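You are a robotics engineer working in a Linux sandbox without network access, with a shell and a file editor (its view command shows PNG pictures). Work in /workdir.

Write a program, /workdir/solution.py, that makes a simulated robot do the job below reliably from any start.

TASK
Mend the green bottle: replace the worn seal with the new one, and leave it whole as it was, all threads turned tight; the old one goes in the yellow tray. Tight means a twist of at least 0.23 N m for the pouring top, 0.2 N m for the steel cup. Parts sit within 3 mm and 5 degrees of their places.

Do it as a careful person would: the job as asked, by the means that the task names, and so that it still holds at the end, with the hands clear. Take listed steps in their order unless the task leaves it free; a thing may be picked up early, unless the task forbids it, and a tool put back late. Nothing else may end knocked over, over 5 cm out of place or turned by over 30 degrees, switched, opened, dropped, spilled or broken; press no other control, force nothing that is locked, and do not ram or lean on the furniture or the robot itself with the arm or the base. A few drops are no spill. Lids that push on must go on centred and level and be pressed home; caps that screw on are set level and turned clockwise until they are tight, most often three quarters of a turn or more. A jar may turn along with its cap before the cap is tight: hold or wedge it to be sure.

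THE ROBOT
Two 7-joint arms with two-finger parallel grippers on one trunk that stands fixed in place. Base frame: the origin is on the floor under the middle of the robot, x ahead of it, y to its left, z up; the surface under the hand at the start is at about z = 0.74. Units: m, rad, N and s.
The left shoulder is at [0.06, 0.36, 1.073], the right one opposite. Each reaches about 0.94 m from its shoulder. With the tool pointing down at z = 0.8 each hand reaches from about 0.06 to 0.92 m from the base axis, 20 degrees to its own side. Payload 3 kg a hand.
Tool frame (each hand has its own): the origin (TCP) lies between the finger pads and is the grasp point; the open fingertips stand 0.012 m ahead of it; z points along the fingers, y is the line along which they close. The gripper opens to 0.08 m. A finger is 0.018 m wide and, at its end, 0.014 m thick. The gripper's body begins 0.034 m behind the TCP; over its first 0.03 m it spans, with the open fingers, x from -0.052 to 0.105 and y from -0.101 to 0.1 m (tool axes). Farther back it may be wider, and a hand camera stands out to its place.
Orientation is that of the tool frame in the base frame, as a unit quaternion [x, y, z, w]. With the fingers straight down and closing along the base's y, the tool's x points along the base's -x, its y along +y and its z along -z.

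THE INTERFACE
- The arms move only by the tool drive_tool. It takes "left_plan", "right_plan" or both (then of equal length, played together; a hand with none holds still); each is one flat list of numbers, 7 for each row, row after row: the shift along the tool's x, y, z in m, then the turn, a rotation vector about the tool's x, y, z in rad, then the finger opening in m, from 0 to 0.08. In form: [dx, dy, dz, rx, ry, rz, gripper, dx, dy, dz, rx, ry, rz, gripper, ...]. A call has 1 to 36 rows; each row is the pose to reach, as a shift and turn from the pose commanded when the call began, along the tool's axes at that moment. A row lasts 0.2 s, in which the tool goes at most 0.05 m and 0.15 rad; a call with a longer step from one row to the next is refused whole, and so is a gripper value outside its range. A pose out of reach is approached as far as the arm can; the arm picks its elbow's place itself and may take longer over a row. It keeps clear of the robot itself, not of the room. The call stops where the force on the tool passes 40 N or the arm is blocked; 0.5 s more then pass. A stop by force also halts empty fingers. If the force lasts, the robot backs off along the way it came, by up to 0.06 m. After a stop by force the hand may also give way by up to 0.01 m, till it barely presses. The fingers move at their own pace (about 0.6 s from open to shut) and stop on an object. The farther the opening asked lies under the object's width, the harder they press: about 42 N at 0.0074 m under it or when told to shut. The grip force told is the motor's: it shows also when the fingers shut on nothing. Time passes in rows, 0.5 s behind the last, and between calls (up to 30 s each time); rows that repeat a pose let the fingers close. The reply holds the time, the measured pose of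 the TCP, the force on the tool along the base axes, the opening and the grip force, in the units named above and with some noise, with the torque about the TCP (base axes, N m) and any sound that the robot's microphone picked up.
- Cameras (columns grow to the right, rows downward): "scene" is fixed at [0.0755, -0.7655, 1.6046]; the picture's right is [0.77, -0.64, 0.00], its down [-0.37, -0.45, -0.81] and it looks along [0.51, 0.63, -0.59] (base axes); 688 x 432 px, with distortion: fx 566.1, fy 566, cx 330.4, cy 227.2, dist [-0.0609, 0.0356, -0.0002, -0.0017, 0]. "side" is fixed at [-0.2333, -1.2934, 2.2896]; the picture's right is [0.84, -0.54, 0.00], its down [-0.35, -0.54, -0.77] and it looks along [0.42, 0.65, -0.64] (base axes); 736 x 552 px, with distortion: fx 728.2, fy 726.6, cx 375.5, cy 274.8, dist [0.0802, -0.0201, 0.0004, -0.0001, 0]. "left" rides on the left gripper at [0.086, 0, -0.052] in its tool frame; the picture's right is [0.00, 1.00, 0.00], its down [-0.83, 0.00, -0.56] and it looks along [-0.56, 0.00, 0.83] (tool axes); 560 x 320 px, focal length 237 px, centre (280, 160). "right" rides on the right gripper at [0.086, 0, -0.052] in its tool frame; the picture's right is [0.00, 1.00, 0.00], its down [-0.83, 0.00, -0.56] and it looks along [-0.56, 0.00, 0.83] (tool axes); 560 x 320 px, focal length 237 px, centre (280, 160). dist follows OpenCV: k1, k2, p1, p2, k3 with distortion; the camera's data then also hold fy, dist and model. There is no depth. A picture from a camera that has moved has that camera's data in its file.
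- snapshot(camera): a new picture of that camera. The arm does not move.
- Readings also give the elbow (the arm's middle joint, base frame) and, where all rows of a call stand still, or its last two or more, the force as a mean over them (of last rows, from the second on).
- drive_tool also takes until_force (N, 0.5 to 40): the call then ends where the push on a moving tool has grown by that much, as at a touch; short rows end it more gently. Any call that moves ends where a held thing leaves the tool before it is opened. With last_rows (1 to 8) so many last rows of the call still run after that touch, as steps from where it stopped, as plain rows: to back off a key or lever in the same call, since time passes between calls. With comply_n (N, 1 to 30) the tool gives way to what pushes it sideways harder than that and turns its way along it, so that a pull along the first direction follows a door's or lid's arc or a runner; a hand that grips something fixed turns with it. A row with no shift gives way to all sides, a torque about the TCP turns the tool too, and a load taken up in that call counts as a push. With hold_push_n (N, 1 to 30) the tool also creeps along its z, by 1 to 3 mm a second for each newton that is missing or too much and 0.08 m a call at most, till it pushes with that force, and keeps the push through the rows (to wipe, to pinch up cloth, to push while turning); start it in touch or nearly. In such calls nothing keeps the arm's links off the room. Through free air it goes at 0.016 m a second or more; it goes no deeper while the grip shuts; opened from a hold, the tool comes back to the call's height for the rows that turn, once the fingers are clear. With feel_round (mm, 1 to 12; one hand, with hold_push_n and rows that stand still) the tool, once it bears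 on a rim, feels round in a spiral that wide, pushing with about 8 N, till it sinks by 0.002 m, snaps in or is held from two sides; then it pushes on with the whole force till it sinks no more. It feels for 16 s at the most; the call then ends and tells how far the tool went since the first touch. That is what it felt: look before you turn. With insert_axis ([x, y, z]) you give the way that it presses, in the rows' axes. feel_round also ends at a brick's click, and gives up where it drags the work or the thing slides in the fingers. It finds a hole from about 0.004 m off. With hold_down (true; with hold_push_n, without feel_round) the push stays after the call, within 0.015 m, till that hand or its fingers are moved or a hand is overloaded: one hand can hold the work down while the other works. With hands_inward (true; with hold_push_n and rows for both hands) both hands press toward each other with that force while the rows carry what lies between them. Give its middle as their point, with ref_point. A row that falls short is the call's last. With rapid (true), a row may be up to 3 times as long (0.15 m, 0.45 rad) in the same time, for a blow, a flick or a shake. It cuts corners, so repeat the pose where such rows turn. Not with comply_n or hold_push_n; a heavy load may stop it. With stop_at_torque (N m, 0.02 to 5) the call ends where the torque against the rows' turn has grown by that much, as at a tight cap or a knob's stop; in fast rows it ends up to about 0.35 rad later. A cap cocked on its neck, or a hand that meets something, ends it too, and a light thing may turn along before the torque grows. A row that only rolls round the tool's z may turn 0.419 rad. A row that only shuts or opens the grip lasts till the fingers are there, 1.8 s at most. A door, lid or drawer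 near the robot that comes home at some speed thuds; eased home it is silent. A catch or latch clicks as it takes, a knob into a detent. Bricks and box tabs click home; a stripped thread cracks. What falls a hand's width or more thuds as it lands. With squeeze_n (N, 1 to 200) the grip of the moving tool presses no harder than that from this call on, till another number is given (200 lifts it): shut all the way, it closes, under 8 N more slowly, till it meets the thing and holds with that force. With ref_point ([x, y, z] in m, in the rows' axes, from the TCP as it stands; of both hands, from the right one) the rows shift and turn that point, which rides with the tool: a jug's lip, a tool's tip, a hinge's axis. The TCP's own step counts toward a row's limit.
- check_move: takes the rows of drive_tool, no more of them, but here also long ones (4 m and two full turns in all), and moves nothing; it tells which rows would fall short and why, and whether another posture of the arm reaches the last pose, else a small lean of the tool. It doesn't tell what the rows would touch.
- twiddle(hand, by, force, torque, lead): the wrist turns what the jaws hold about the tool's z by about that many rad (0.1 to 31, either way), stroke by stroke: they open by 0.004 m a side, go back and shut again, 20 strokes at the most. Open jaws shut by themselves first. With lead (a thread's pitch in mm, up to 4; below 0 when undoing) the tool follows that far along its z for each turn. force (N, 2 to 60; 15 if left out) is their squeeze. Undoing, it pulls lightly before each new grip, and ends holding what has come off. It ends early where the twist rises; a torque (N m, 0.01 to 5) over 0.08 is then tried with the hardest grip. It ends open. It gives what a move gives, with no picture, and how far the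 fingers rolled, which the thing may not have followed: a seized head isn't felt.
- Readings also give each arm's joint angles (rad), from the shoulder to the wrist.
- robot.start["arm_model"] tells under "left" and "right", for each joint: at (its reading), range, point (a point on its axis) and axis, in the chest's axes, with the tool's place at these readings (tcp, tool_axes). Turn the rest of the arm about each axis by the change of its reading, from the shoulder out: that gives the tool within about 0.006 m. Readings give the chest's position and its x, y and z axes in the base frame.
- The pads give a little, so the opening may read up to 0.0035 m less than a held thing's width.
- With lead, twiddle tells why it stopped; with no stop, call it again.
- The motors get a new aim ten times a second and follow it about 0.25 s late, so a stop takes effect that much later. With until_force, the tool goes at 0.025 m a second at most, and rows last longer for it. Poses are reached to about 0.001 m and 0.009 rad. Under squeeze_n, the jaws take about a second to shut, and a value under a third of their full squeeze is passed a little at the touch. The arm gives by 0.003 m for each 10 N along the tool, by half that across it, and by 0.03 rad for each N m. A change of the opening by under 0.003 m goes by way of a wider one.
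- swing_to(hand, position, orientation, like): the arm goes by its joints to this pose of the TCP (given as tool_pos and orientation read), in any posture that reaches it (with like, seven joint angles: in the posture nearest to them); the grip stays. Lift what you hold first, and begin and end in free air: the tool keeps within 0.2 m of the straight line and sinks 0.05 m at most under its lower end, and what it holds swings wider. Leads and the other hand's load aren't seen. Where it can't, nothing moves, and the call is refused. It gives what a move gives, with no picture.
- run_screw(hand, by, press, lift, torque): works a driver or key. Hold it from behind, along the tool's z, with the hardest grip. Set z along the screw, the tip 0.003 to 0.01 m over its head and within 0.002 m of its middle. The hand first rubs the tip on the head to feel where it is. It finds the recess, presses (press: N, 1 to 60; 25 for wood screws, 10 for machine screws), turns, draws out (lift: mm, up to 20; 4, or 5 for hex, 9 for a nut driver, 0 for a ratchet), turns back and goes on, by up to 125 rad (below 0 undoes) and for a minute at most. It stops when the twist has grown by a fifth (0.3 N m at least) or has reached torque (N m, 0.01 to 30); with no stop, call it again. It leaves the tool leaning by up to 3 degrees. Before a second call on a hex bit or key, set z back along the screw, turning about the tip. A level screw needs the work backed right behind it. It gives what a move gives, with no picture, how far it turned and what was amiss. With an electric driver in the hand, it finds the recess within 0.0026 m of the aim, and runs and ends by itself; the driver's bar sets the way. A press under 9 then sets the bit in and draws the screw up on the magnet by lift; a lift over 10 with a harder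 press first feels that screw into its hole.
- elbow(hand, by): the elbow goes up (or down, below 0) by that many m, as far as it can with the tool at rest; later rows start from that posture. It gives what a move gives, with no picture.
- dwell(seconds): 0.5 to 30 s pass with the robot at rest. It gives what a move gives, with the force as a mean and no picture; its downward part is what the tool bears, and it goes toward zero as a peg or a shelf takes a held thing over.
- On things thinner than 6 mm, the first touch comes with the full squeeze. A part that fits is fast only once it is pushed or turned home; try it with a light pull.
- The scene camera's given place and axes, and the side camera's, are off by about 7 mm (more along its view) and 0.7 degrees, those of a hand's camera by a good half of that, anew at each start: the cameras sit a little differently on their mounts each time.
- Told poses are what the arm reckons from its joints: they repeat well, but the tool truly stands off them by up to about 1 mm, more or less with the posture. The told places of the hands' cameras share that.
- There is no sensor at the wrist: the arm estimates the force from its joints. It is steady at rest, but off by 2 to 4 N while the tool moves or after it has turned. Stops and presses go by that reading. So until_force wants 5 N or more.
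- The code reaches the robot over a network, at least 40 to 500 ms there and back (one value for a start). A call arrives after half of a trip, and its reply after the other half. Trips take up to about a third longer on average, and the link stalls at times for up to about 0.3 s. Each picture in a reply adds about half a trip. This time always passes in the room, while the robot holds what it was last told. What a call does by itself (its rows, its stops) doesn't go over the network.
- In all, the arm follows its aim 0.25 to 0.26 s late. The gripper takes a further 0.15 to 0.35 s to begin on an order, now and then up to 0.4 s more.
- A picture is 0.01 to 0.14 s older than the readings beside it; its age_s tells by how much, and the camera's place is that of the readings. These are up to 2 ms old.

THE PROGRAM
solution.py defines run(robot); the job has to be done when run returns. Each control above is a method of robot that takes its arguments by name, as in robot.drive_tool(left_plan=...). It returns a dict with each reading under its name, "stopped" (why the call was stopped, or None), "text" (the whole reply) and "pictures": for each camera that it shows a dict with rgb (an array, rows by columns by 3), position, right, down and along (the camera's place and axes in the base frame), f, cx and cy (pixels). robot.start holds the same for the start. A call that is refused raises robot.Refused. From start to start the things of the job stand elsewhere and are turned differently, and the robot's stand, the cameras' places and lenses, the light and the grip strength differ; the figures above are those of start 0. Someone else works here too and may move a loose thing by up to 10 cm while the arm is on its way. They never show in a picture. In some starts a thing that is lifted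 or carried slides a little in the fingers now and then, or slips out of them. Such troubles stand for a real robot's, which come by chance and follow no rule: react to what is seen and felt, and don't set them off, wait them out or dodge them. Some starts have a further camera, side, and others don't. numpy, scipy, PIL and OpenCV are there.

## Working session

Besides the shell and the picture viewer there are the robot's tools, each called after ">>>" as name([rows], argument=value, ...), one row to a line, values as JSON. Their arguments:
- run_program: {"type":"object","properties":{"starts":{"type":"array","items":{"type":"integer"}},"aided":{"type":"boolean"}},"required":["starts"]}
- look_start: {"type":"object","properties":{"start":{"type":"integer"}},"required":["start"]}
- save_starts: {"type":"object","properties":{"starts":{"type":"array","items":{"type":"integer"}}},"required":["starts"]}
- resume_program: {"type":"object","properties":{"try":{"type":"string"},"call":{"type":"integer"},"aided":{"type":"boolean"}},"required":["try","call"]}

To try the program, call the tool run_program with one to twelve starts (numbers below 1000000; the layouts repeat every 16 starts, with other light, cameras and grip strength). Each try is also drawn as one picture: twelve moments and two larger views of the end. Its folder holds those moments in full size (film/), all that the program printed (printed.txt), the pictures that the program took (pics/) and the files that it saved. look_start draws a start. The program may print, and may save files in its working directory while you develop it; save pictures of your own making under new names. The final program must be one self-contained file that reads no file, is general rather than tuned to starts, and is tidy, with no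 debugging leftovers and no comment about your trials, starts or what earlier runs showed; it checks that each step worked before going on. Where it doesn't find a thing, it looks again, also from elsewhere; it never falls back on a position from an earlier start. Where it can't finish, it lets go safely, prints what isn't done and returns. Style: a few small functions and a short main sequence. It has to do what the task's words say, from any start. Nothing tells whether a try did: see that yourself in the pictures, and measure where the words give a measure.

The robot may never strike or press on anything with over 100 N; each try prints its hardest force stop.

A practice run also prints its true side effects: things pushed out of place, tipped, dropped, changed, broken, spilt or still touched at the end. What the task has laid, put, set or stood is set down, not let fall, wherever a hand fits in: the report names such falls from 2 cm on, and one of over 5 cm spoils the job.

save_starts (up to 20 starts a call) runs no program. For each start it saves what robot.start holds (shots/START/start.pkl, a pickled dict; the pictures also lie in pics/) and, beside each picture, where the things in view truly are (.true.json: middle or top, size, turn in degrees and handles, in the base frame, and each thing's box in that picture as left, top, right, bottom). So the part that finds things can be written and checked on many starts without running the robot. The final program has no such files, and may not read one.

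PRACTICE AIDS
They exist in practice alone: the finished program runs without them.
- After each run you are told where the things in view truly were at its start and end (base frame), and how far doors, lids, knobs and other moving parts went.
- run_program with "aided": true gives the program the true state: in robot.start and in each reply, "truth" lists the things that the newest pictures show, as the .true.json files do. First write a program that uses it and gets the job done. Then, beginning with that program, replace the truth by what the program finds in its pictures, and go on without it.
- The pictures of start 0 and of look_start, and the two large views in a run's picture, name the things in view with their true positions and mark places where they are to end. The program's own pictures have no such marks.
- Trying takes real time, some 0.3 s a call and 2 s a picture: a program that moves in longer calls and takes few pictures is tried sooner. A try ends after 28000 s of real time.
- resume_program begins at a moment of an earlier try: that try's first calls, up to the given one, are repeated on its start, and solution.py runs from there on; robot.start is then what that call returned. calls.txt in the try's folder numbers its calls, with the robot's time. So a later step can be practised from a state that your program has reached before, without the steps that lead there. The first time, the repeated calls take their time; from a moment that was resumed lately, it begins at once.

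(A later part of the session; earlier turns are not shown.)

```bash
cd /workdir && ls . dev runs && cat dev/v1.py
```

```text
.:
dev
pics
runs
shots
solution.py
start0

dev:
aid.py
e1.py
e10.py
e2.py
e3.py
e4.py
e5.py
e6.py
e7.py
e8.py
e9.py
kin.py
lib0.py
mont.py
t1.py
v1.py

runs:
002_start0
003_start6
004_start0
005_start0
006_start0
007_start0
008_start0
009_start0
010_start5
011_start1
011_start4
import math, json
import numpy as np
from scipy.spatial.transform import Rotation as Rot
np.set_printoptions(precision=4, suppress=True, linewidth=160)
UP=np.array([0,0,1.]); TABLE=0.74; rad=math.radians
SHOULDER={'left':np.array([0.06,0.36,1.073]),'right':np.array([0.06,-0.36,1.073])}
def at(p,z): return np.array([p[0],p[1],z],float)
def heading(a): return np.array([math.cos(a),math.sin(a),0.])
def down(a,lean=0.): return Rot.from_euler('z',a)*Rot.from_euler('y',-lean)*Rot.from_quat([0,1,0,0])
def level(a): return down(a+math.pi,-rad(85))
class Stuck(Exception): pass
TR={}; META=[]; WATCH={}; LAST={}
def T(n): return np.array(TR[n]['centre'])
def note(rep,hand=None):
    for th in rep.get('truth') or []:
        n=th['name']; p=th.get('centre')
        if n in TR and p and n not in WATCH.values() and np.linalg.norm(np.array(p)-TR[n]['centre'])>0.004:
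            print('   ** moved',n,TR[n]['centre'],'->',p,'tilt',th.get('tilt'),'t',rep.get('time_s'),'hands',rep.get('left_tool_pos'),rep.get('right_tool_pos'))
        TR[n]=th
    if 'left_tool_pos' in rep: LAST.update(rep)
    return rep
def tr(*ns):
    for n in ns:
        t=TR.get(n)
        if t: print('      ',n,t['centre'],t['yaw'],t['tilt'])
class Hand:
    def __init__(s,robot,name):
        s.robot=robot; s.name=name; s.opening=0.08; s.sync(); s.rel=None
    def read(s,k): return np.array(LAST[s.name+'_'+k])
    def sync(s): s.p=s.read('tool_pos'); s.R=Rot.from_quat(s.read('orientation'))
    def show(s,tag=''):
        print(tag,s.name,'t',LAST['time_s'],'p',s.read('tool_pos'),'F',s.read('ft_force'),'T',s.read('wrist_torque'),'w',s.read('grip_width'),s.read('grip_force'))
    def play(s,poses,**kw):
        for i in range(0,len(poses),36):
            part=poses[i:i+36]; inv=s.R.inv()
            plan=[float(v) for p,R,g in part for v in (*inv.apply(p-s.p),*(inv*R).as_rotvec(),g)]
            rep=note(s.robot.drive_tool(**{s.name+'_plan':plan},**kw))
            s.p,s.R,s.opening=part[-1]
            extra=[l[:100] for l in rep['text'].split('\n') if not l.startswith(('time_s','left','right','chest'))]
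            if extra: print('   >>',rep['time_s'],extra)
            n=WATCH.get(s.name)
            if n:
                rel=Rot.from_quat(s.read('orientation')).inv().apply(T(n)-s.read('tool_pos'))
                if s.rel is None or np.linalg.norm(rel-s.rel[0])>0.0016 or abs(TR[n]['tilt']-s.rel[1])>1:
                    print('   ++ in hand',n,rel,'tilt',TR[n]['tilt'],'t',rep['time_s'],'z',s.read('tool_pos')[2],'w',s.read('grip_width')); s.rel=(rel,TR[n]['tilt'])
            if rep['stopped'] or 'hold_push_n' in kw: s.sync()
            if rep['stopped']: return rep['stopped']
    def line(s,start,p,R,g,step,turn):
        p0,R0=start[:2]; rv=(R0.inv()*R).as_rotvec()
        n=max(1,math.ceil(np.linalg.norm(p-p0)/step),math.ceil(np.linalg.norm(rv)/turn))
        return [(p0+(p-p0)*k/n,R0*Rot.from_rotvec(rv*k/n),g) for k in range(1,n+1)]
    def go(s,*points,R=None,g=None,step=0.045,turn=0.14,rest=0,**kw):
        poses=[(s.p,s.R,0)]; R=s.R if R is None else R; g=s.opening if g is None else g
        for i,p in enumerate(points):
            Ri=s.R if (i==0 and len(points)>2) else R
            poses+=s.line(poses[-1],np.array(p,float),Ri,g,step,turn)
        return s.play(poses[1:]+poses[-1:]*rest,**kw)
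    def grip(s,g,**kw):
        s.play([(s.p,s.R,g)],**kw); return float(s.read('grip_width'))
    def look(s,tag):
        rep=s.robot.snapshot(camera=s.name); note(rep)
        META.append(dict(tag=tag,hand=s.name,t=LAST['time_s'],p=list(s.read('tool_pos')),q=list(s.read('orientation')),w=float(s.read('grip_width')),truth={k:{a:v.get(a) for a in('centre','yaw','tilt')} for k,v in TR.items()}))
        json.dump(META,open('meta.json','w'))
    def watch(s,n): WATCH[s.name]=n; s.rel=None
    def torque(s):
        return note(s.robot.dwell(seconds=0.5))[s.name+'_wrist_torque'][2]
def lean_for(h,p):
    for lean in np.radians(np.arange(0,45,3)):
        d=p-SHOULDER[h.name]
        out=np.hypot(*d[:2])-0.088*math.cos(lean)-0.207*math.sin(lean); up=d[2]+0.207*math.cos(lean)-0.088*math.sin(lean)
        if math.hypot(out,up)<0.706: break
    return lean, math.atan2(d[1],d[0])
PART={'new seal':(0.009,0.052),'worn seal':(0.009,0.052),'pouring top':(0.004,0.052),'steel cup':(0.008,0.06)}
def pick(h,name,yaw,safe,squeeze=200):
    up,w=PART[name]
    for attempt in range(3):
        p=T(name)+up*UP; lean,b=lean_for(h,p); R=down(b,lean) if lean else down(yaw); back=-R.apply([0,0,1])
        h.go(at(h.p,max(h.p[2],safe)),at(p+0.07*back,max(safe,p[2]+0.07)),p+0.07*back,R=R,g=0.08); h.look('hover '+name)
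        if np.linalg.norm(T(name)+up*UP-p)>0.01: continue
        p=T(name)+up*UP
        h.go(p+0.025*back,g=w+0.02); h.look('near '+name)
        if np.linalg.norm(T(name)+up*UP-p)>0.005: continue
        if TR[name]['tilt']>60: raise Stuck('tipped '+name)
        h.go(p,step=0.006,until_force=8)
        h.grip(0,squeeze_n=squeeze); h.show('pick '+name); h.watch(name); h.look('gripped '+name)
        if not h.go(p+0.03*UP,step=0.015): return
        h.watch(None); tr(name)
    raise Stuck('pick '+name)
def put(h,name,xy,R,safe,floor=TABLE,g=0.08):
    z=floor+{'steel cup':0.0255,'pouring top':0.015}.get(name,0.005)+(h.read('tool_pos')[2]-T(name)[2])
    if h.go(at(h.p,max(safe,h.p[2])),at(xy,max(safe,h.p[2])),at(xy,z+0.012),R=R): print('LOST'); h.look('lost'); tr(name); h.watch(None); h.grip(0.08); return False
    h.look('low '+name)
    st=h.go(at(xy,z-0.006),step=0.004,until_force=6); h.show('touch'); tr(name)
    h.watch(None); h.grip(g); h.go(h.p+0.06*UP); h.look('put '+name); tr(name)
    return True
def hold(R_,L_):
    h=R_; robot=h.robot
    note(robot.swing_to(hand='right',position=[0.48,-0.25,0.97],orientation=list(level(rad(65)).as_quat()),like=[-0.25,0.15,0.1,2.6,1.8,1.35,0.38])); h.sync()
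    for attempt in range(3):
        c=at(T('vacuum bottle'),0.80); d=c-SHOULDER['right']; az=math.atan2(d[1],d[0])+rad(38); u=heading(az)
        h.go(at(c-0.11*u,0.88),c-0.11*u,R=level(az)); h.look('side far')
        if np.linalg.norm(at(T('vacuum bottle'),0.8)-c)>0.01: h.go(h.p+0.1*UP); continue
        h.go(c-0.06*u); h.look('side near')
        if np.linalg.norm(at(T('vacuum bottle'),0.8)-c)>0.005: h.go(c-0.15*u); continue
        break
    h.go(c-0.002*u,step=0.012); h.grip(0,squeeze_n=200); h.show('hold'); print(LAST['right_joint angles'],math.degrees(az))
    home=h.p.copy(); d=at(c-SHOULDER['left'],0); far=np.linalg.norm(d)-0.76
    if far>0:
        h.watch('vacuum bottle'); q=home-d/np.linalg.norm(d)*far
        h.go(home+0.002*UP,q+0.002*UP,q,step=0.008); h.show('shifted'); tr('vacuum bottle'); h.watch(None)
    return az,home
SW=rad(55)
def stroke(h,c,z,mid,sense,w,turn=0.39):
    R0,R1=down(mid-sense*SW),down(mid+sense*SW); p0=at(c,z); p1=at(c,z+sense*0.003*SW/math.pi)
    P=[(h.p,h.R,w+0.009)]; P+=h.line(P[-1],p0,R0,w+0.009,0.04,0.39); P+=[(p0,R0,0)]
    return P,h.line((p0,R0),p1,R1,0,0.04,turn),p1[2]
def unscrew(h,name,mid):
    up,w=PART[name]; c=T('vacuum bottle')
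    h.go(at(h.p,max(h.p[2],0.95)),at(h.p,0.95),at(c,0.95),R=down(mid),g=0.08); h.look('above '+name); c=T('vacuum bottle'); z=T(name)[2]+up
    h.go(at(c,z+0.03),R=down(mid-SW),turn=0.14); h.go(at(c,z),g=w+0.016,step=0.015); h.look('round '+name)
    for i in range(11):
        a,b,z=stroke(h,c,z,mid,1,w)
        if h.play(a+b+b[-1:],squeeze_n=200): h.show('STROKE STOP')
        tr(name)
        if i>=5:
            f=h.read('ft_force')[2]; h.go(at(c,z+0.006),rest=2); h.show('pull')
            if h.read('tool_pos')[2]-z>0.004: break
            h.go(at(c,z))
    h.watch(name); h.go(at(c,z+0.012),step=0.006); h.look('free '+name); h.go(at(c,z+0.05),step=0.012); h.look('off '+name); tr('vacuum bottle')
def carry_to_neck(h,name,R,z):
    c=T('vacuum bottle')
    if h.go(at(h.p,z+0.03),at(c,z+0.03),at(c,z),R=R): print('LOST'); h.look('lost'); tr(name); h.watch(None); h.grip(0.08); return None
    h.look('over '+name); c=T('vacuum bottle')
    q=h.p+at(c-T(name),0); h.go(q); tr(name,'vacuum bottle'); return q
def tighten(h,R_,name,mid,q,limit):
    up,w=PART[name]; c=T('vacuum bottle')
    seat=q[2]-(T(name)[2]-(c[2]-0.8085)-{'steel cup':0.887,'pouring top':0.886}[name])
    h.go(at(q,seat-0.004),step=0.004,until_force=6); h.show('seat %.4f'%seat); tr(name); h.watch(None)
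    z=seat-0.001; total=0
    for i in range(10):
        a,b,z=stroke(h,q if i==0 else c,z,mid,-1,w,0.39 if 0<i<5 else 0.12)
        if i: h.play(a)
        else: h.go(b[0][0])
        st=h.play(b,stop_at_torque=0.45); yaw=(h.R*down(mid+SW).inv()).as_rotvec()[2]; total-=yaw
        h.show('turned %.0f'%math.degrees(total)); tr(name,'vacuum bottle')
        if st: break
    h.grip(w+0.009); h.go(h.p,R=down(mid+0.6),turn=0.39); h.go(h.p,R=down(mid+0.5)); z0=h.torque(); h.grip(0,squeeze_n=limit); print('zero',z0,h.torque(),LAST['right_wrist_torque'][2],h.read('grip_force'))
    for i in range(8):
        h.play([(h.p,h.R*Rot.from_rotvec([0,0,0.07]),0)]); a=h.read('wrist_torque')[2]; t=h.torque()
        print('  step',i,a,t,LAST['right_wrist_torque'][2],'err',(Rot.from_quat(h.read('orientation')).inv()*h.R).as_rotvec()[2].round(3),TR[name]['yaw'],TR['vacuum bottle']['yaw'],T(name)[2],T('vacuum bottle')[2])
    h.grip(w+0.016,squeeze_n=200); print('open',h.torque(),LAST['right_wrist_torque'][2]); h.go(at(c,0.95),R=down(mid)); h.look('done '+name); R_.look('done '+name)
def run(robot):
    note(robot.start); L=Hand(robot,'left'); R=Hand(robot,'right')
    try:
        for h,y in((L,0.2),(R,-0.2)):
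            h.go([0.50,y,1.08],R=down(0)); h.look('survey')
            h.go([0.48,y,1.08],R=down(0,-0.4)); h.look('survey')
        L.go([0.42,0.4,1.08],R=down(0))
        stage=np.array([0.42,max(0.12,T('vacuum bottle')[1]+0.15)]); spots={'new seal':stage,'pouring top':stage+[0,0.1],'steel cup':stage+[0,0.2]}
        L.go([0.42,0.5,1.08],R=down(0))
        for k in range(3):
            pick(R,'new seal',0,0.95,15); Rr=R.R; d=at(stage,0)-SHOULDER['right']; Rr=Rot.from_euler('z',math.atan2(d[1],d[0])*0)*Rr
            if put(R,'new seal',stage,Rr,0.95): break
        R.go(at(R.p,0.97),[0.48,-0.25,1.0],R=down(0))
        az,home=hold(R,L); mid=az-math.pi; park=rad(-90)
        for name in('steel cup','pouring top'):
            unscrew(L,name,mid); put(L,name,spots[name],down(park),0.93)
        for k in range(3):
            c=T('vacuum bottle')
            L.go(at(L.p,0.93),at(c,0.93),at(c,0.91),R=down(mid),g=0.066); L.look('above worn'); R.look('above worn'); c=T('worn seal')
            L.go(c+0.009*UP,step=0.012); L.show('at worn'); L.grip(0,squeeze_n=(15,200)[k>0]); L.show('grip worn'); L.watch('worn seal'); R.look('grip worn')
            st=L.go(at(c,0.905),step=0.005,until_force=15); L.show('lift worn'); L.look('lift worn'); R.look('lift worn')
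            if not st: break
            L.watch(None); L.grip(0.066); tr('worn seal')
        t=np.array(TR['scrap tray']['top'])
        if not put(L,'worn seal',t,down(park),0.93,floor=0.744,g=0.062): raise Stuck('worn')
        for k in range(3):
            pick(L,'new seal',park,0.94,15); q=carry_to_neck(L,'new seal',down(mid),0.90)
            if q is not None: break
        L.go(at(q,0.867),step=0.004,until_force=6); L.show('seal on'); tr('new seal'); L.watch(None); L.grip(0.064); L.go(at(q,0.92)); L.look('seal on'); R.look('seal on'); tr('new seal')
        for name,z in(('pouring top',0.905),('steel cup',0.937)):
            for k in range(3):
                pick(L,name,park,0.96); q=carry_to_neck(L,name,down(mid+SW),z)
                if q is not None: break
            tighten(L,R,name,mid,q,200 if name=='steel cup' else 18)
        L.go(at(L.p,1.0),[0.5,0.3,1.05]); R.go(R.p+0.002*UP,home+0.002*UP,home,step=0.008); R.grip(0.08); R.go(home-0.08*heading(az),home-0.08*heading(az)+0.1*UP)
    except Stuck as e:
        print('STUCK',e)
```

>>> run_program(starts=[0,2,6,14,15,9], aided=true)

```text
start 0: the program ran to its end; ended at 376 s after 226 calls; force stops 1, the hardest at 40 N; side effects: none; picture: runs/012_start0/film.png
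truly, at the start (base frame, m): vacuum bottle middle [0.599, 0.133, 0.808], turned -84.0 degrees; new seal middle [0.695, -0.121, 0.75], turned -10.0 degrees; steel cup middle [0.599, 0.133, 0.881], turned -84.0 degrees; scrap tray top [0.724, 0.284, 0.744], turned -94.0 degrees; seal card middle [0.643, -0.109, 0.743], turned -79.0 degrees
truly, at the end (base frame, m): vacuum bottle middle [0.599, 0.133, 0.808], turned -70.0 degrees; new seal middle [0.599, 0.133, 0.86], turned -30.0 degrees; steel cup middle [0.599, 0.133, 0.881], turned -39.0 degrees; worn seal middle [0.723, 0.283, 0.749], turned -50.0 degrees; scrap tray top [0.724, 0.284, 0.744], turned -94.0 degrees; seal card middle [0.643, -0.109, 0.743], turned -79.0 degrees; yellow tray middle [0.724, 0.284, 0.751], turned -94.0 degrees; leaflet middle [0.897, -0.024, 0.873], turned -86.0 degrees
, 0.809] -65.0 0
   >> 326.9 ['stops so far: 1, the hardest at 40 N']
   >> 328.5 ['stops so far: 1, the hardest at 40 N']
turned 550 left t 328.5 p [0.599  0.1336 0.8901] F [0.4 0.4 2.7] T [-0.07 -0.02 -0.07] w 0.0593 41.3
       steel cup [0.599, 0.133, 0.882] 135.0 0
       vacuum bottle [0.599, 0.133, 0.809] -65.0 0
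   >> 332.5 ['stops so far: 1, the hardest at 40 N']
   >> 336.3 ['stops so far: 1, the hardest at 40 N']
turned 660 left t 336.3 p [0.5988 0.1334 0.8895] F [0.8 2.6 8.2] T [-0.18  0.14 -0.08] w 0.0595 41.8
       steel cup [0.599, 0.133, 0.881] 25.0 0
       vacuum bottle [0.599, 0.133, 0.808] -65.0 0
   >> 339.9 ['stops so far: 1, the hardest at 40 N']
   >> 342.9 ['stops so far: 1, the hardest at 40 N', 'stopped in row 10 (left hand): the torque grew by the amount asked; the commanded pose is now the me']
turned 720 left t 342.9 p [0.5993 0.1337 0.8885] F [0.2 0.9 1. ] T [-0.14 -0.3  -0.11] w 0.0593 41.9
       steel cup [0.599, 0.133, 0.881] -35.0 0
       vacuum bottle [0.599, 0.133, 0.809] -66.0 0
   >> 344.2 ['stops so far: 1, the hardest at 40 N']
   >> 345.2 ['stops so far: 1, the hardest at 40 N']
   >> 346.1 ['stops so far: 1, the hardest at 40 N']
   >> 349.0 ['stops so far: 1, the hardest at 40 N']
zero -0.08 -0.09 -0.06 42.1
   >> 350.9 ['stops so far: 1, the hardest at 40 N']
  step 0 1.02 1.01 -1.07 err 0.033 -37.0 -68.0 0.881 0.808
   >> 352.9 ['stops so far: 1, the hardest at 40 N']
  step 1 1.11 1.1 -1.04 err 0.032 -41.0 -71.0 0.881 0.809
   >> 354.9 ['stops so far: 1, the hardest at 40 N']
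  step 2 1.36 1.36 -1.31 err 0.042 -42.0 -72.0 0.881 0.809
   >> 356.9 ['stops so far: 1, the hardest at 40 N']
  step 3 1.02 0.85 -0.67 err 0.027 -41.0 -72.0 0.881 0.809
   >> 358.9 ['stops so far: 1, the hardest at 40 N']
  step 4 0.92 0.94 -0.66 err 0.025 -41.0 -72.0 0.881 0.809
   >> 360.9 ['stops so far: 1, the hardest at 40 N']
  step 5 0.41 0.38 -0.26 err 0.015 -41.0 -71.0 0.881 0.809
   >> 362.9 ['stops so far: 1, the hardest at 40 N']
  step 6 0.79 0.73 -0.54 err 0.029 -41.0 -72.0 0.881 0.809
   >> 364.9 ['stops so far: 1, the hardest at 40 N']
  step 7 1.21 1.31 -1.0 err 0.04 -42.0 -72.0 0.881 0.809
   >> 367.3 ['stops so far: 1, the hardest at 40 N']
open 0.0 0.27
   >> 369.5 ['stops so far: 1, the hardest at 40 N']
   >> 372.1 ['stops so far: 1, the hardest at 40 N']
   >> 373.3 ['stops so far: 1, the hardest at 40 N']
   >> 374.6 ['stops so far: 1, the hardest at 40 N']
   >> 376.4 ['stops so far: 1, the hardest at 40 N']

start 2: the program ran to its end; ended at 25 s after 22 calls; force stops 4, the hardest at 53 N; side effects: none; picture: runs/012_start2/film.png
truly, at the start (base frame, m): vacuum bottle middle [0.717, 0.1, 0.808], turned -154.0 degrees; new seal middle [0.841, 0.011, 0.745], turned 128.0 degrees; steel cup middle [0.717, 0.1, 0.881], turned -154.0 degrees; scrap tray top [0.813, 0.246, 0.744], turned -79.0 degrees; seal card middle [0.727, -0.122, 0.743], turned -104.0 degrees; yellow tray middle [0.813, 0.246, 0.751], turned -79.0 degrees
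truly, at the end (base frame, m): vacuum bottle middle [0.714, 0.112, 0.812], turned -155.0 degrees; new seal middle [0.809, 0.087, 0.745], turned 130.0 degrees; steel cup middle [0.71, 0.124, 0.883], turned -155.0 degrees; scrap tray top [0.813, 0.246, 0.744], turned -79.0 degrees; leaflet middle [1.007, 0.083, 0.873], turned -90.0 degrees; yellow tray middle [0.813, 0.246, 0.751], turned -79.0 degrees; seal card middle [0.727, -0.122, 0.743], turned -104.0 degrees
   ** moved new seal [0.841, 0.011, 0.745] -> [0.834, 0.027, 0.745] tilt 1 t 13.4 hands [0.421, 0.4996, 1.0798] [0.807, -0.0059, 0.8125]
   ** moved new seal [0.834, 0.027, 0.745] -> [0.828, 0.042, 0.746] tilt 2 t None hands None None
   ** moved new seal [0.828, 0.042, 0.746] -> [0.809, 0.087, 0.745] tilt 0 t 15.8 hands [0.4209, 0.5001, 1.0799] [0.7954, 0.0266, 0.8822]
   >> 15.8 ['stops so far: 1, the hardest at 53 N', 'stopped in row 9 (right hand): the force on the tool passed its limit at 53 N (the readings are from']
   >> 17.9 ['stops so far: 2, the hardest at 53 N', 'stopped in row 8 (right hand): the force on the tool passed its limit at 43 N (the readings are from']
   >> 19.0 ['stops so far: 3, the hardest at 53 N', 'stopped in row 3 (right hand): the force on the tool passed its limit at 50 N (the readings are from']
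   >> 20.6 ['stops so far: 3, the hardest at 53 N', 'stopped in row 4 (right hand): the force on the tool changed by as much as was asked; the commanded ']
   ** moved vacuum bottle [0.717, 0.1, 0.809] -> [0.724, 0.088, 0.813] tilt 11 t 23.8 hands [0.4208, 0.4996, 1.08] [0.7865, 0.0739, 0.9006]
   ** moved steel cup [0.717, 0.1, 0.881] -> [0.73, 0.075, 0.883] tilt 11 t 23.8 hands [0.4208, 0.4996, 1.08] [0.7865, 0.0739, 0.9006]
   >> 23.8 ['stops so far: 3, the hardest at 53 N']
pick new seal right t 23.8 p [0.7865 0.0739 0.9006] F [ 0.8 -0.2  7.3] T [ 0.22  0.32 -0.01] w 0.001 0.0
   ** moved vacuum bottle [0.724, 0.088, 0.813] -> [0.713, 0.11, 0.812] tilt 9 t 25.1 hands [0.4213, 0.4998, 1.0795] [0.7979, 0.0805, 0.8952]
   ** moved steel cup [0.73, 0.075, 0.883] -> [0.708, 0.121, 0.883] tilt 9 t 25.1 hands [0.4213, 0.4998, 1.0795] [0.7979, 0.0805, 0.8952]
   >> 25.1 ['stops so far: 4, the hardest at 53 N', 'stopped in row 4 (right hand): the force on the tool passed its limit at 52 N (the readings are from']
   ++ in hand new seal [ 0.1019 -0.012   0.1104] tilt 0 t 25.1 z 0.8952 w 0.0002
       new seal [0.809, 0.087, 0.745] 130.0 0
STUCK pick new seal

start 6: the program ran to its end; ended at 418 s after 214 calls; force stops 0; side effects: none; picture: runs/012_start6/film.png
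truly, at the start (base frame, m): vacuum bottle middle [0.754, -0.048, 0.808], turned -107.0 degrees; new seal middle [0.822, -0.195, 0.745], turned -106.0 degrees; steel cup middle [0.754, -0.048, 0.881], turned -107.0 degrees; scrap tray top [0.756, 0.123, 0.744], turned -93.0 degrees; yellow tray middle [0.756, 0.123, 0.751], turned -93.0 degrees; red baby t-shirt middle [0.823, 0.417, 0.76], its own corners (two of the hem, then the upper outer ends) [[0.779, 0.438, 0.741], [0.811, 0.434, 0.742], [0.761, 0.447, 0.743], [0.854, 0.363, 0.741]], the middle of its top edge [0.831, 0.486, 0.742], 28% lying open
truly, at the end (base frame, m): vacuum bottle middle [0.754, -0.049, 0.808], turned -110.0 degrees; new seal middle [0.755, -0.049, 0.86], turned -135.0 degrees; steel cup middle [0.754, -0.049, 0.881], turned -57.0 degrees; worn seal middle [0.757, 0.123, 0.749], turned -79.0 degrees; scrap tray top [0.757, 0.122, 0.744], turned -93.0 degrees; seal card middle [0.787, -0.276, 0.743], turned -98.0 degrees; leaflet middle [0.973, -0.029, 0.873], turned -89.0 degrees; yellow tray middle [0.757, 0.122, 0.751], turned -93.0 degrees; yellow baby t-shirt middle [0.823, -0.53, 0.763], its own corners (two of the hem, then the upper outer ends) [[0.879, -0.578, 0.775], [0.727, -0.58, 0.742], [0.809, -0.434, 0.741], [0.898, -0.561, 0.767]], the middle of its top edge [0.889, -0.575, 0.742], 25% lying open
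     vacuum bottle [0.715, -0.026, 0.809] -107.0 0
turned 220 left t 337.6 p [ 0.7146 -0.0258  0.8925] F [-1.5 -0.8 -0.3] T [-0.09 -0.42  0.28] w 0.0586 36.0
       steel cup [0.715, -0.026, 0.885] 86.0 0
       vacuum bottle [0.715, -0.026, 0.809] -107.0 0
turned 330 left t 343.9 p [ 0.7147 -0.0258  0.8917] F [-0.3 -1.6 -2. ] T [-0.33 -0.35  0.23] w 0.0588 35.8
       steel cup [0.715, -0.026, 0.884] -23.0 0
       vacuum bottle [0.715, -0.026, 0.809] -107.0 0
turned 440 left t 350.3 p [ 0.7148 -0.026   0.891 ] F [-1.4 -1.7 -0.8] T [-0.32 -0.42  0.16] w 0.059 35.8
       steel cup [0.715, -0.026, 0.883] -134.0 0
       vacuum bottle [0.715, -0.026, 0.809] -107.0 0
turned 550 left t 356.3 p [ 0.7148 -0.0263  0.8902] F [ 1.  -2.2 -1.3] T [-0.31 -0.54  0.36] w 0.0594 35.8
       steel cup [0.715, -0.026, 0.882] 116.0 0
       vacuum bottle [0.715, -0.026, 0.809] -107.0 0
turned 660 left t 366.6 p [ 0.7152 -0.0258  0.8895] F [-2.4 -1.8 -0.4] T [-0.02 -0.39  0.29] w 0.0594 35.7
       steel cup [0.715, -0.026, 0.881] 5.0 0
       vacuum bottle [0.715, -0.026, 0.809] -107.0 0
   >> 373.1 ['stopped in row 8 (left hand): the torque grew by the amount asked; the commanded pose is now the mea']
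turned 710 left t 373.1 p [ 0.7147 -0.0259  0.8887] F [-0.2  2.6  1.2] T [-0.44 -0.01 -0.01] w 0.0594 35.6
       steel cup [0.715, -0.026, 0.881] -45.0 0
       vacuum bottle [0.715, -0.026, 0.809] -107.0 0
zero 0.04 0.03 -0.21 36.3
  step 0 0.46 0.43 -0.47 err 0.021 -49.0 -108.0 0.881 0.809
  step 1 0.43 0.31 -0.39 err 0.018 -53.0 -108.0 0.881 0.808
  step 2 0.71 0.72 -0.73 err 0.029 -56.0 -108.0 0.881 0.808
  step 3 0.94 1.09 -1.2 err 0.037 -57.0 -109.0 0.881 0.809
  step 4 0.79 0.57 -0.64 err 0.03 -56.0 -108.0 0.881 0.809
  step 5 0.63 0.53 -0.3 err 0.022 -56.0 -108.0 0.881 0.809
  step 6 1.4 1.5 -1.34 err 0.045 -58.0 -110.0 0.881 0.809
  step 7 1.27 1.17 -1.18 err 0.04 -59.0 -111.0 0.881 0.809
open 0.16 -0.13
   ** moved vacuum bottle [0.715, -0.026, 0.809] -> [0.754, -0.05, 0.809] tilt 0 t 414.3 hands [0.4982, 0.2978, 1.0501] [0.7523, -0.0516, 0.8006]
   ** moved new seal [0.715, -0.026, 0.86] -> [0.754, -0.05, 0.86] tilt 0 t 414.3 hands [0.4982, 0.2978, 1.0501] [0.7523, -0.0516, 0.8006]
   ** moved pouring top [0.715, -0.026, 0.884] -> [0.754, -0.05, 0.884] tilt 0 t 414.3 hands [0.4982, 0.2978, 1.0501] [0.7523, -0.0516, 0.8006]
   ** moved steel cup [0.715, -0.026, 0.881] -> [0.754, -0.05, 0.881] tilt 0 t 414.3 hands [0.4982, 0.2978, 1.0501] [0.7523, -0.0516, 0.8006]

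start 14: the program ran to its end; ended at 389 s after 224 calls; force stops 0; side effects: none; picture: runs/012_start14/film.png
truly, at the start (base frame, m): vacuum bottle middle [0.751, -0.073, 0.808], turned -109.0 degrees; new seal middle [0.686, -0.234, 0.75], turned -24.0 degrees; steel cup middle [0.751, -0.073, 0.881], turned -109.0 degrees; scrap tray top [0.775, 0.1, 0.744], turned 14.0 degrees; yellow tray middle [0.775, 0.1, 0.751], turned 14.0 degrees; red baby t-shirt middle [0.823, 0.467, 0.76], its own corners (two of the hem, then the upper outer ends) [[0.779, 0.488, 0.741], [0.811, 0.484, 0.742], [0.761, 0.497, 0.743], [0.854, 0.413, 0.741]], the middle of its top edge [0.831, 0.536, 0.742], 28% lying open
truly, at the end (base frame, m): vacuum bottle middle [0.749, -0.074, 0.808], turned -114.0 degrees; new seal middle [0.748, -0.074, 0.86], turned -59.0 degrees; steel cup middle [0.749, -0.074, 0.881], turned -60.0 degrees; worn seal middle [0.775, 0.1, 0.749], turned -79.0 degrees; scrap tray top [0.775, 0.1, 0.744], turned 14.0 degrees; seal card middle [0.736, -0.23, 0.743], turned -97.0 degrees; yellow tray middle [0.775, 0.1, 0.751], turned 14.0 degrees; leaflet middle [0.99, -0.002, 0.873], turned -91.0 degrees; yellow baby t-shirt middle [0.823, -0.48, 0.763], its own corners (two of the hem, then the upper outer ends) [[0.879, -0.528, 0.775], [0.727, -0.53, 0.742], [0.809, -0.384, 0.741], [0.898, -0.511, 0.767]], the middle of its top edge [0.889, -0.525, 0.742], 25% lying open
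24, -0.0454, 0.8926] [0.7005, -0.0464, 0.7997]
   ** moved steel cup [0.707, -0.049, 0.887] -> [0.702, -0.045, 0.886] tilt 0 t 318.1 hands [0.7024, -0.0454, 0.8926] [0.7005, -0.0464, 0.7997]
turned 220 left t 319.8 p [ 0.702  -0.0461  0.8919] F [-1.3  0.  -0.4] T [ 0.02 -0.22 -0.01] w 0.0587 32.8
       steel cup [0.702, -0.046, 0.885] 84.0 0
       vacuum bottle [0.702, -0.046, 0.809] -109.0 0
turned 330 left t 325.4 p [ 0.7015 -0.0462  0.8915] F [-3.3  3.   3.5] T [-0.02 -0.29  0.01] w 0.0588 33.1
       steel cup [0.702, -0.046, 0.884] -26.0 1
       vacuum bottle [0.702, -0.046, 0.809] -109.0 1
turned 440 left t 331.2 p [ 0.7016 -0.0461  0.8903] F [-1.7  1.2  0.1] T [ 0.17 -0.34  0.22] w 0.0592 32.9
       steel cup [0.702, -0.046, 0.883] -136.0 0
       vacuum bottle [0.702, -0.046, 0.809] -109.0 0
turned 550 left t 336.9 p [ 0.7021 -0.0458  0.8889] F [-2.4  0.9  0.7] T [ 0.08 -0.17 -0.2 ] w 0.0595 32.8
       steel cup [0.702, -0.046, 0.882] 114.0 0
       vacuum bottle [0.702, -0.045, 0.809] -109.0 0
turned 660 left t 344.6 p [ 0.7017 -0.046   0.8883] F [-0.8  2.   0.1] T [-0.16  0.   -0.05] w 0.0595 33.2
       steel cup [0.702, -0.046, 0.881] 5.0 0
       vacuum bottle [0.702, -0.046, 0.809] -109.0 0
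   >> 352.3 ['stopped in row 9 (left hand): the torque grew by the amount asked; the commanded pose is now the mea']
turned 715 left t 352.3 p [ 0.702  -0.046   0.8879] F [-0.6 -0.8  0.8] T [-0.08  0.   -0.19] w 0.0595 32.8
       steel cup [0.702, -0.045, 0.881] -50.0 0
       vacuum bottle [0.702, -0.045, 0.809] -109.0 0
zero -0.1 0.03 -0.47 33.1
  step 0 0.42 0.39 -0.8 err 0.019 -54.0 -110.0 0.881 0.809
  step 1 0.66 0.6 -1.03 err 0.034 -57.0 -111.0 0.881 0.808
  step 2 0.6 0.6 -1.14 err 0.037 -58.0 -112.0 0.881 0.809
  step 3 0.9 0.78 -1.3 err 0.033 -59.0 -112.0 0.881 0.809
  step 4 0.81 0.58 -0.95 err 0.028 -58.0 -112.0 0.881 0.809
  step 5 0.34 0.16 -0.58 err 0.022 -58.0 -112.0 0.881 0.809
  step 6 1.06 1.08 -1.31 err 0.041 -60.0 -113.0 0.881 0.809
  step 7 1.23 1.04 -1.53 err 0.041 -62.0 -115.0 0.881 0.809
open 0.14 -0.58
   ** moved vacuum bottle [0.703, -0.044, 0.808] -> [0.749, -0.075, 0.809] tilt 0 t 386.0 hands [0.4978, 0.2977, 1.0513] [0.7466, -0.0771, 0.7992]
   ** moved new seal [0.702, -0.044, 0.86] -> [0.748, -0.074, 0.86] tilt 0 t 386.0 hands [0.4978, 0.2977, 1.0513] [0.7466, -0.0771, 0.7992]
   ** moved steel cup [0.703, -0.044, 0.881] -> [0.749, -0.074, 0.881] tilt 0 t 386.0 hands [0.4978, 0.2977, 1.0513] [0.7466, -0.0771, 0.7992]

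start 15: the program ran to its end; ended at 169 s after 102 calls; force stops 2, the hardest at 46 N; side effects: tea flask is still touched; picture: runs/012_start15/film.png
truly, at the start (base frame, m): vacuum bottle middle [0.747, -0.025, 0.808], turned -45.0 degrees; new seal middle [0.767, -0.285, 0.745], turned -96.0 degrees; steel cup middle [0.747, -0.025, 0.881], turned -45.0 degrees; scrap tray top [0.6, -0.041, 0.744], turned -7.0 degrees; yellow tray middle [0.6, -0.041, 0.751], turned -7.0 degrees; seal card middle [0.639, -0.275, 0.743], turned -88.0 degrees
truly, at the end (base frame, m): vacuum bottle middle [0.72, -0.004, 0.849], turned -36.0 degrees; new seal middle [0.421, 0.125, 0.745], turned -97.0 degrees; pouring top middle [0.708, -0.019, 0.922], turned -170.0 degrees; steel cup middle [0.419, 0.325, 0.765], turned -21.0 degrees; worn seal middle [0.711, -0.014, 0.898], turned -34.0 degrees; scrap tray top [0.6, -0.041, 0.744], turned -7.0 degrees; yellow tray middle [0.6, -0.041, 0.751], turned -7.0 degrees; leaflet middle [0.915, -0.024, 0.873], turned -90.0 degrees; seal card middle [0.639, -0.275, 0.743], turned -88.0 degrees
0.7185 -0.0189  0.8845] F [5.9 3.4 7.3] T [ 0.21  0.28 -0.16] w 0.0585 14.4
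   ** moved vacuum bottle [0.721, -0.013, 0.828] -> [0.723, -0.01, 0.833] tilt 14 t 158.4 hands [0.7162, -0.0208, 0.8928] [0.7241, -0.0089, 0.8179]
   ** moved pouring top [0.713, -0.03, 0.902] -> [0.714, -0.026, 0.907] tilt 14 t 158.4 hands [0.7162, -0.0208, 0.8928] [0.7241, -0.0089, 0.8179]
   >> 158.4 ['stops so far: 1, the hardest at 40 N', 'stopped in row 3 (left hand): the held thing left the tool; the commanded pose is now the measured o']
   ++ in hand worn seal [-0.0003 -0.0001  0.0098] tilt 14 t 158.4 z 0.8928 w 0.0513
lift worn left t 158.4 p [ 0.7162 -0.0208  0.8928] F [ 1.6  0.3 -0.7] T [0.   0.02 0.  ] w 0.0513 14.4
   >> 160.1 ['stops so far: 1, the hardest at 40 N']
       worn seal [0.717, -0.022, 0.883] -34.0 14
   >> 161.5 ['stops so far: 1, the hardest at 40 N']
   >> 163.0 ['stops so far: 1, the hardest at 40 N']
at worn left t 163.0 p [ 0.7162 -0.0202  0.8912] F [0.3 1.6 2.2] T [-0.3   0.2   0.29] w 0.0663 0.0
   >> 164.7 ['stops so far: 1, the hardest at 40 N']
grip worn left t 164.7 p [ 0.7167 -0.0205  0.8929] F [ 2.5 -0.5  2.2] T [-0.18  0.07  0.27] w 0.0507 39.0
   ** moved vacuum bottle [0.723, -0.01, 0.833] -> [0.724, -0.009, 0.838] tilt 14 t 166.1 hands [0.7168, -0.0198, 0.9] [0.7249, -0.0079, 0.822]
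   ** moved pouring top [0.714, -0.026, 0.907] -> [0.714, -0.025, 0.912] tilt 14 t 166.1 hands [0.7168, -0.0198, 0.9] [0.7249, -0.0079, 0.822]
   >> 166.1 ['stops so far: 1, the hardest at 40 N']
   ++ in hand worn seal [-0.001   0.0007  0.01  ] tilt 14 t 166.1 z 0.9 w 0.051
lift worn left t 166.1 p [ 0.7168 -0.0198  0.9   ] F [ 3.1 -1.6 -4.2] T [-0.02 -0.02 -0.1 ] w 0.051 38.8
   ** moved vacuum bottle [0.724, -0.009, 0.837] -> [0.72, -0.003, 0.849] tilt 15 t 167.8 hands [0.7091, -0.0151, 0.9177] [0.7225, -0.003, 0.8327]
   ** moved pouring top [0.714, -0.025, 0.911] -> [0.708, -0.018, 0.923] tilt 15 t 167.8 hands [0.7091, -0.0151, 0.9177] [0.7225, -0.003, 0.8327]
   >> 167.8 ['stops so far: 2, the hardest at 46 N', 'stopped in row 3 (right hand): the force on the tool passed its limit at 46 N (the readings are from']
   ++ in hand worn seal [ 0.0021 -0.0002  0.0147] tilt 15 t 167.8 z 0.9177 w 0.0513
LOST
       worn seal [0.71, -0.014, 0.903] -35.0 15
   ** moved worn seal [0.71, -0.014, 0.903] -> [0.712, -0.014, 0.898] tilt 15 t 169.2 hands [0.7085, -0.0157, 0.915] [0.7221, -0.0033, 0.8329]
   >> 169.2 ['stops so far: 2, the hardest at 46 N']
STUCK worn

start 9: the program ran to its end; ended at 391 s after 223 calls; force stops 1, the hardest at 40 N; side effects: none; picture: runs/012_start9/film.png
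truly, at the start (base frame, m): vacuum bottle middle [0.613, -0.037, 0.808], turned -108.0 degrees; new seal middle [0.829, -0.088, 0.745], turned -86.0 degrees; steel cup middle [0.613, -0.037, 0.881], turned -108.0 degrees; scrap tray top [0.779, 0.209, 0.744], turned -121.0 degrees; seal card middle [0.736, -0.151, 0.743], turned -90.0 degrees; yellow baby t-shirt middle [0.823, -0.43, 0.763], its own corners (two of the hem, then the upper outer ends) [[0.879, -0.478, 0.775], [0.727, -0.48, 0.742], [0.809, -0.334, 0.741], [0.898, -0.461, 0.767]], the middle of its top edge [0.889, -0.475, 0.742], 25% lying open
truly, at the end (base frame, m): vacuum bottle middle [0.612, -0.041, 0.808], turned -112.0 degrees; new seal middle [0.612, -0.041, 0.86], turned -106.0 degrees; steel cup middle [0.612, -0.041, 0.881], turned -63.0 degrees; worn seal middle [0.779, 0.209, 0.749], turned -85.0 degrees; scrap tray top [0.779, 0.209, 0.744], turned -121.0 degrees; seal card middle [0.736, -0.151, 0.743], turned -90.0 degrees; yellow tray middle [0.779, 0.209, 0.751], turned -121.0 degrees; yellow baby t-shirt middle [0.823, -0.43, 0.763], its own corners (two of the hem, then the upper outer ends) [[0.879, -0.478, 0.775], [0.727, -0.48, 0.742], [0.809, -0.334, 0.741], [0.898, -0.461, 0.767]], the middle of its top edge [0.889, -0.475, 0.742], 25% lying open; leaflet middle [0.984, 0.02, 0.873], turned -93.0 degrees
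 ['stops so far: 1, the hardest at 40 N']
   >> 339.4 ['stops so far: 1, the hardest at 40 N']
turned 550 left t 339.4 p [ 0.6122 -0.0387  0.8895] F [0.6 0.9 0.3] T [-0.05  0.05  0.01] w 0.0585 38.0
       steel cup [0.612, -0.039, 0.882] 115.0 0
       vacuum bottle [0.612, -0.039, 0.809] -105.0 0
   >> 343.3 ['stops so far: 1, the hardest at 40 N']
   >> 347.2 ['stops so far: 1, the hardest at 40 N']
turned 660 left t 347.2 p [ 0.612  -0.0383  0.8896] F [1.4 0.1 0.2] T [-0.3   0.09 -0.02] w 0.0588 38.1
       steel cup [0.612, -0.038, 0.881] 5.0 0
       vacuum bottle [0.612, -0.039, 0.809] -104.0 0
   >> 351.0 ['stops so far: 1, the hardest at 40 N']
   >> 353.8 ['stops so far: 1, the hardest at 40 N', 'stopped in row 11 (left hand): the torque grew by the amount asked; the commanded pose is now the me']
turned 722 left t 353.8 p [ 0.6129 -0.0384  0.8884] F [ 0.3 -0.3 -0.9] T [-0.23  0.22 -0.45] w 0.0591 37.5
       steel cup [0.612, -0.039, 0.881] -57.0 0
       vacuum bottle [0.612, -0.039, 0.809] -110.0 0
   >> 355.1 ['stops so far: 1, the hardest at 40 N']
   >> 356.4 ['stops so far: 1, the hardest at 40 N']
   >> 357.3 ['stops so far: 1, the hardest at 40 N']
   >> 360.3 ['stops so far: 1, the hardest at 40 N']
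zero -0.29 -0.32 -0.59 37.8
   >> 362.4 ['stops so far: 1, the hardest at 40 N']
  step 0 0.04 0.13 -0.89 err 0.014 -61.0 -111.0 0.881 0.809
   >> 364.5 ['stops so far: 1, the hardest at 40 N']
  step 1 0.72 0.71 -1.44 err 0.03 -64.0 -113.0 0.881 0.809
   >> 366.7 ['stops so far: 1, the hardest at 40 N']
  step 2 0.2 0.4 -1.14 err 0.021 -64.0 -113.0 0.881 0.809
   >> 368.8 ['stops so far: 1, the hardest at 40 N']
  step 3 0.52 0.64 -1.34 err 0.027 -64.0 -113.0 0.881 0.809
   >> 370.9 ['stops so far: 1, the hardest at 40 N']
  step 4 1.09 1.0 -1.66 err 0.04 -65.0 -114.0 0.881 0.809
   >> 373.2 ['stops so far: 1, the hardest at 40 N']
  step 5 0.98 0.89 -1.67 err 0.038 -65.0 -114.0 0.881 0.809
   >> 375.3 ['stops so far: 1, the hardest at 40 N']
  step 6 0.81 0.71 -1.48 err 0.031 -65.0 -114.0 0.881 0.809
   >> 377.5 ['stops so far: 1, the hardest at 40 N']
  step 7 0.71 0.62 -1.4 err 0.026 -65.0 -114.0 0.881 0.809
   >> 380.0 ['stops so far: 1, the hardest at 40 N']
open -0.18 -0.63
   >> 382.3 ['stops so far: 1, the hardest at 40 N']
   >> 386.7 ['stops so far: 1, the hardest at 40 N']
   >> 388.0 ['stops so far: 1, the hardest at 40 N']
   >> 389.3 ['stops so far: 1, the hardest at 40 N']
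   >> 391.0 ['stops so far: 1, the hardest at 40 N']
```

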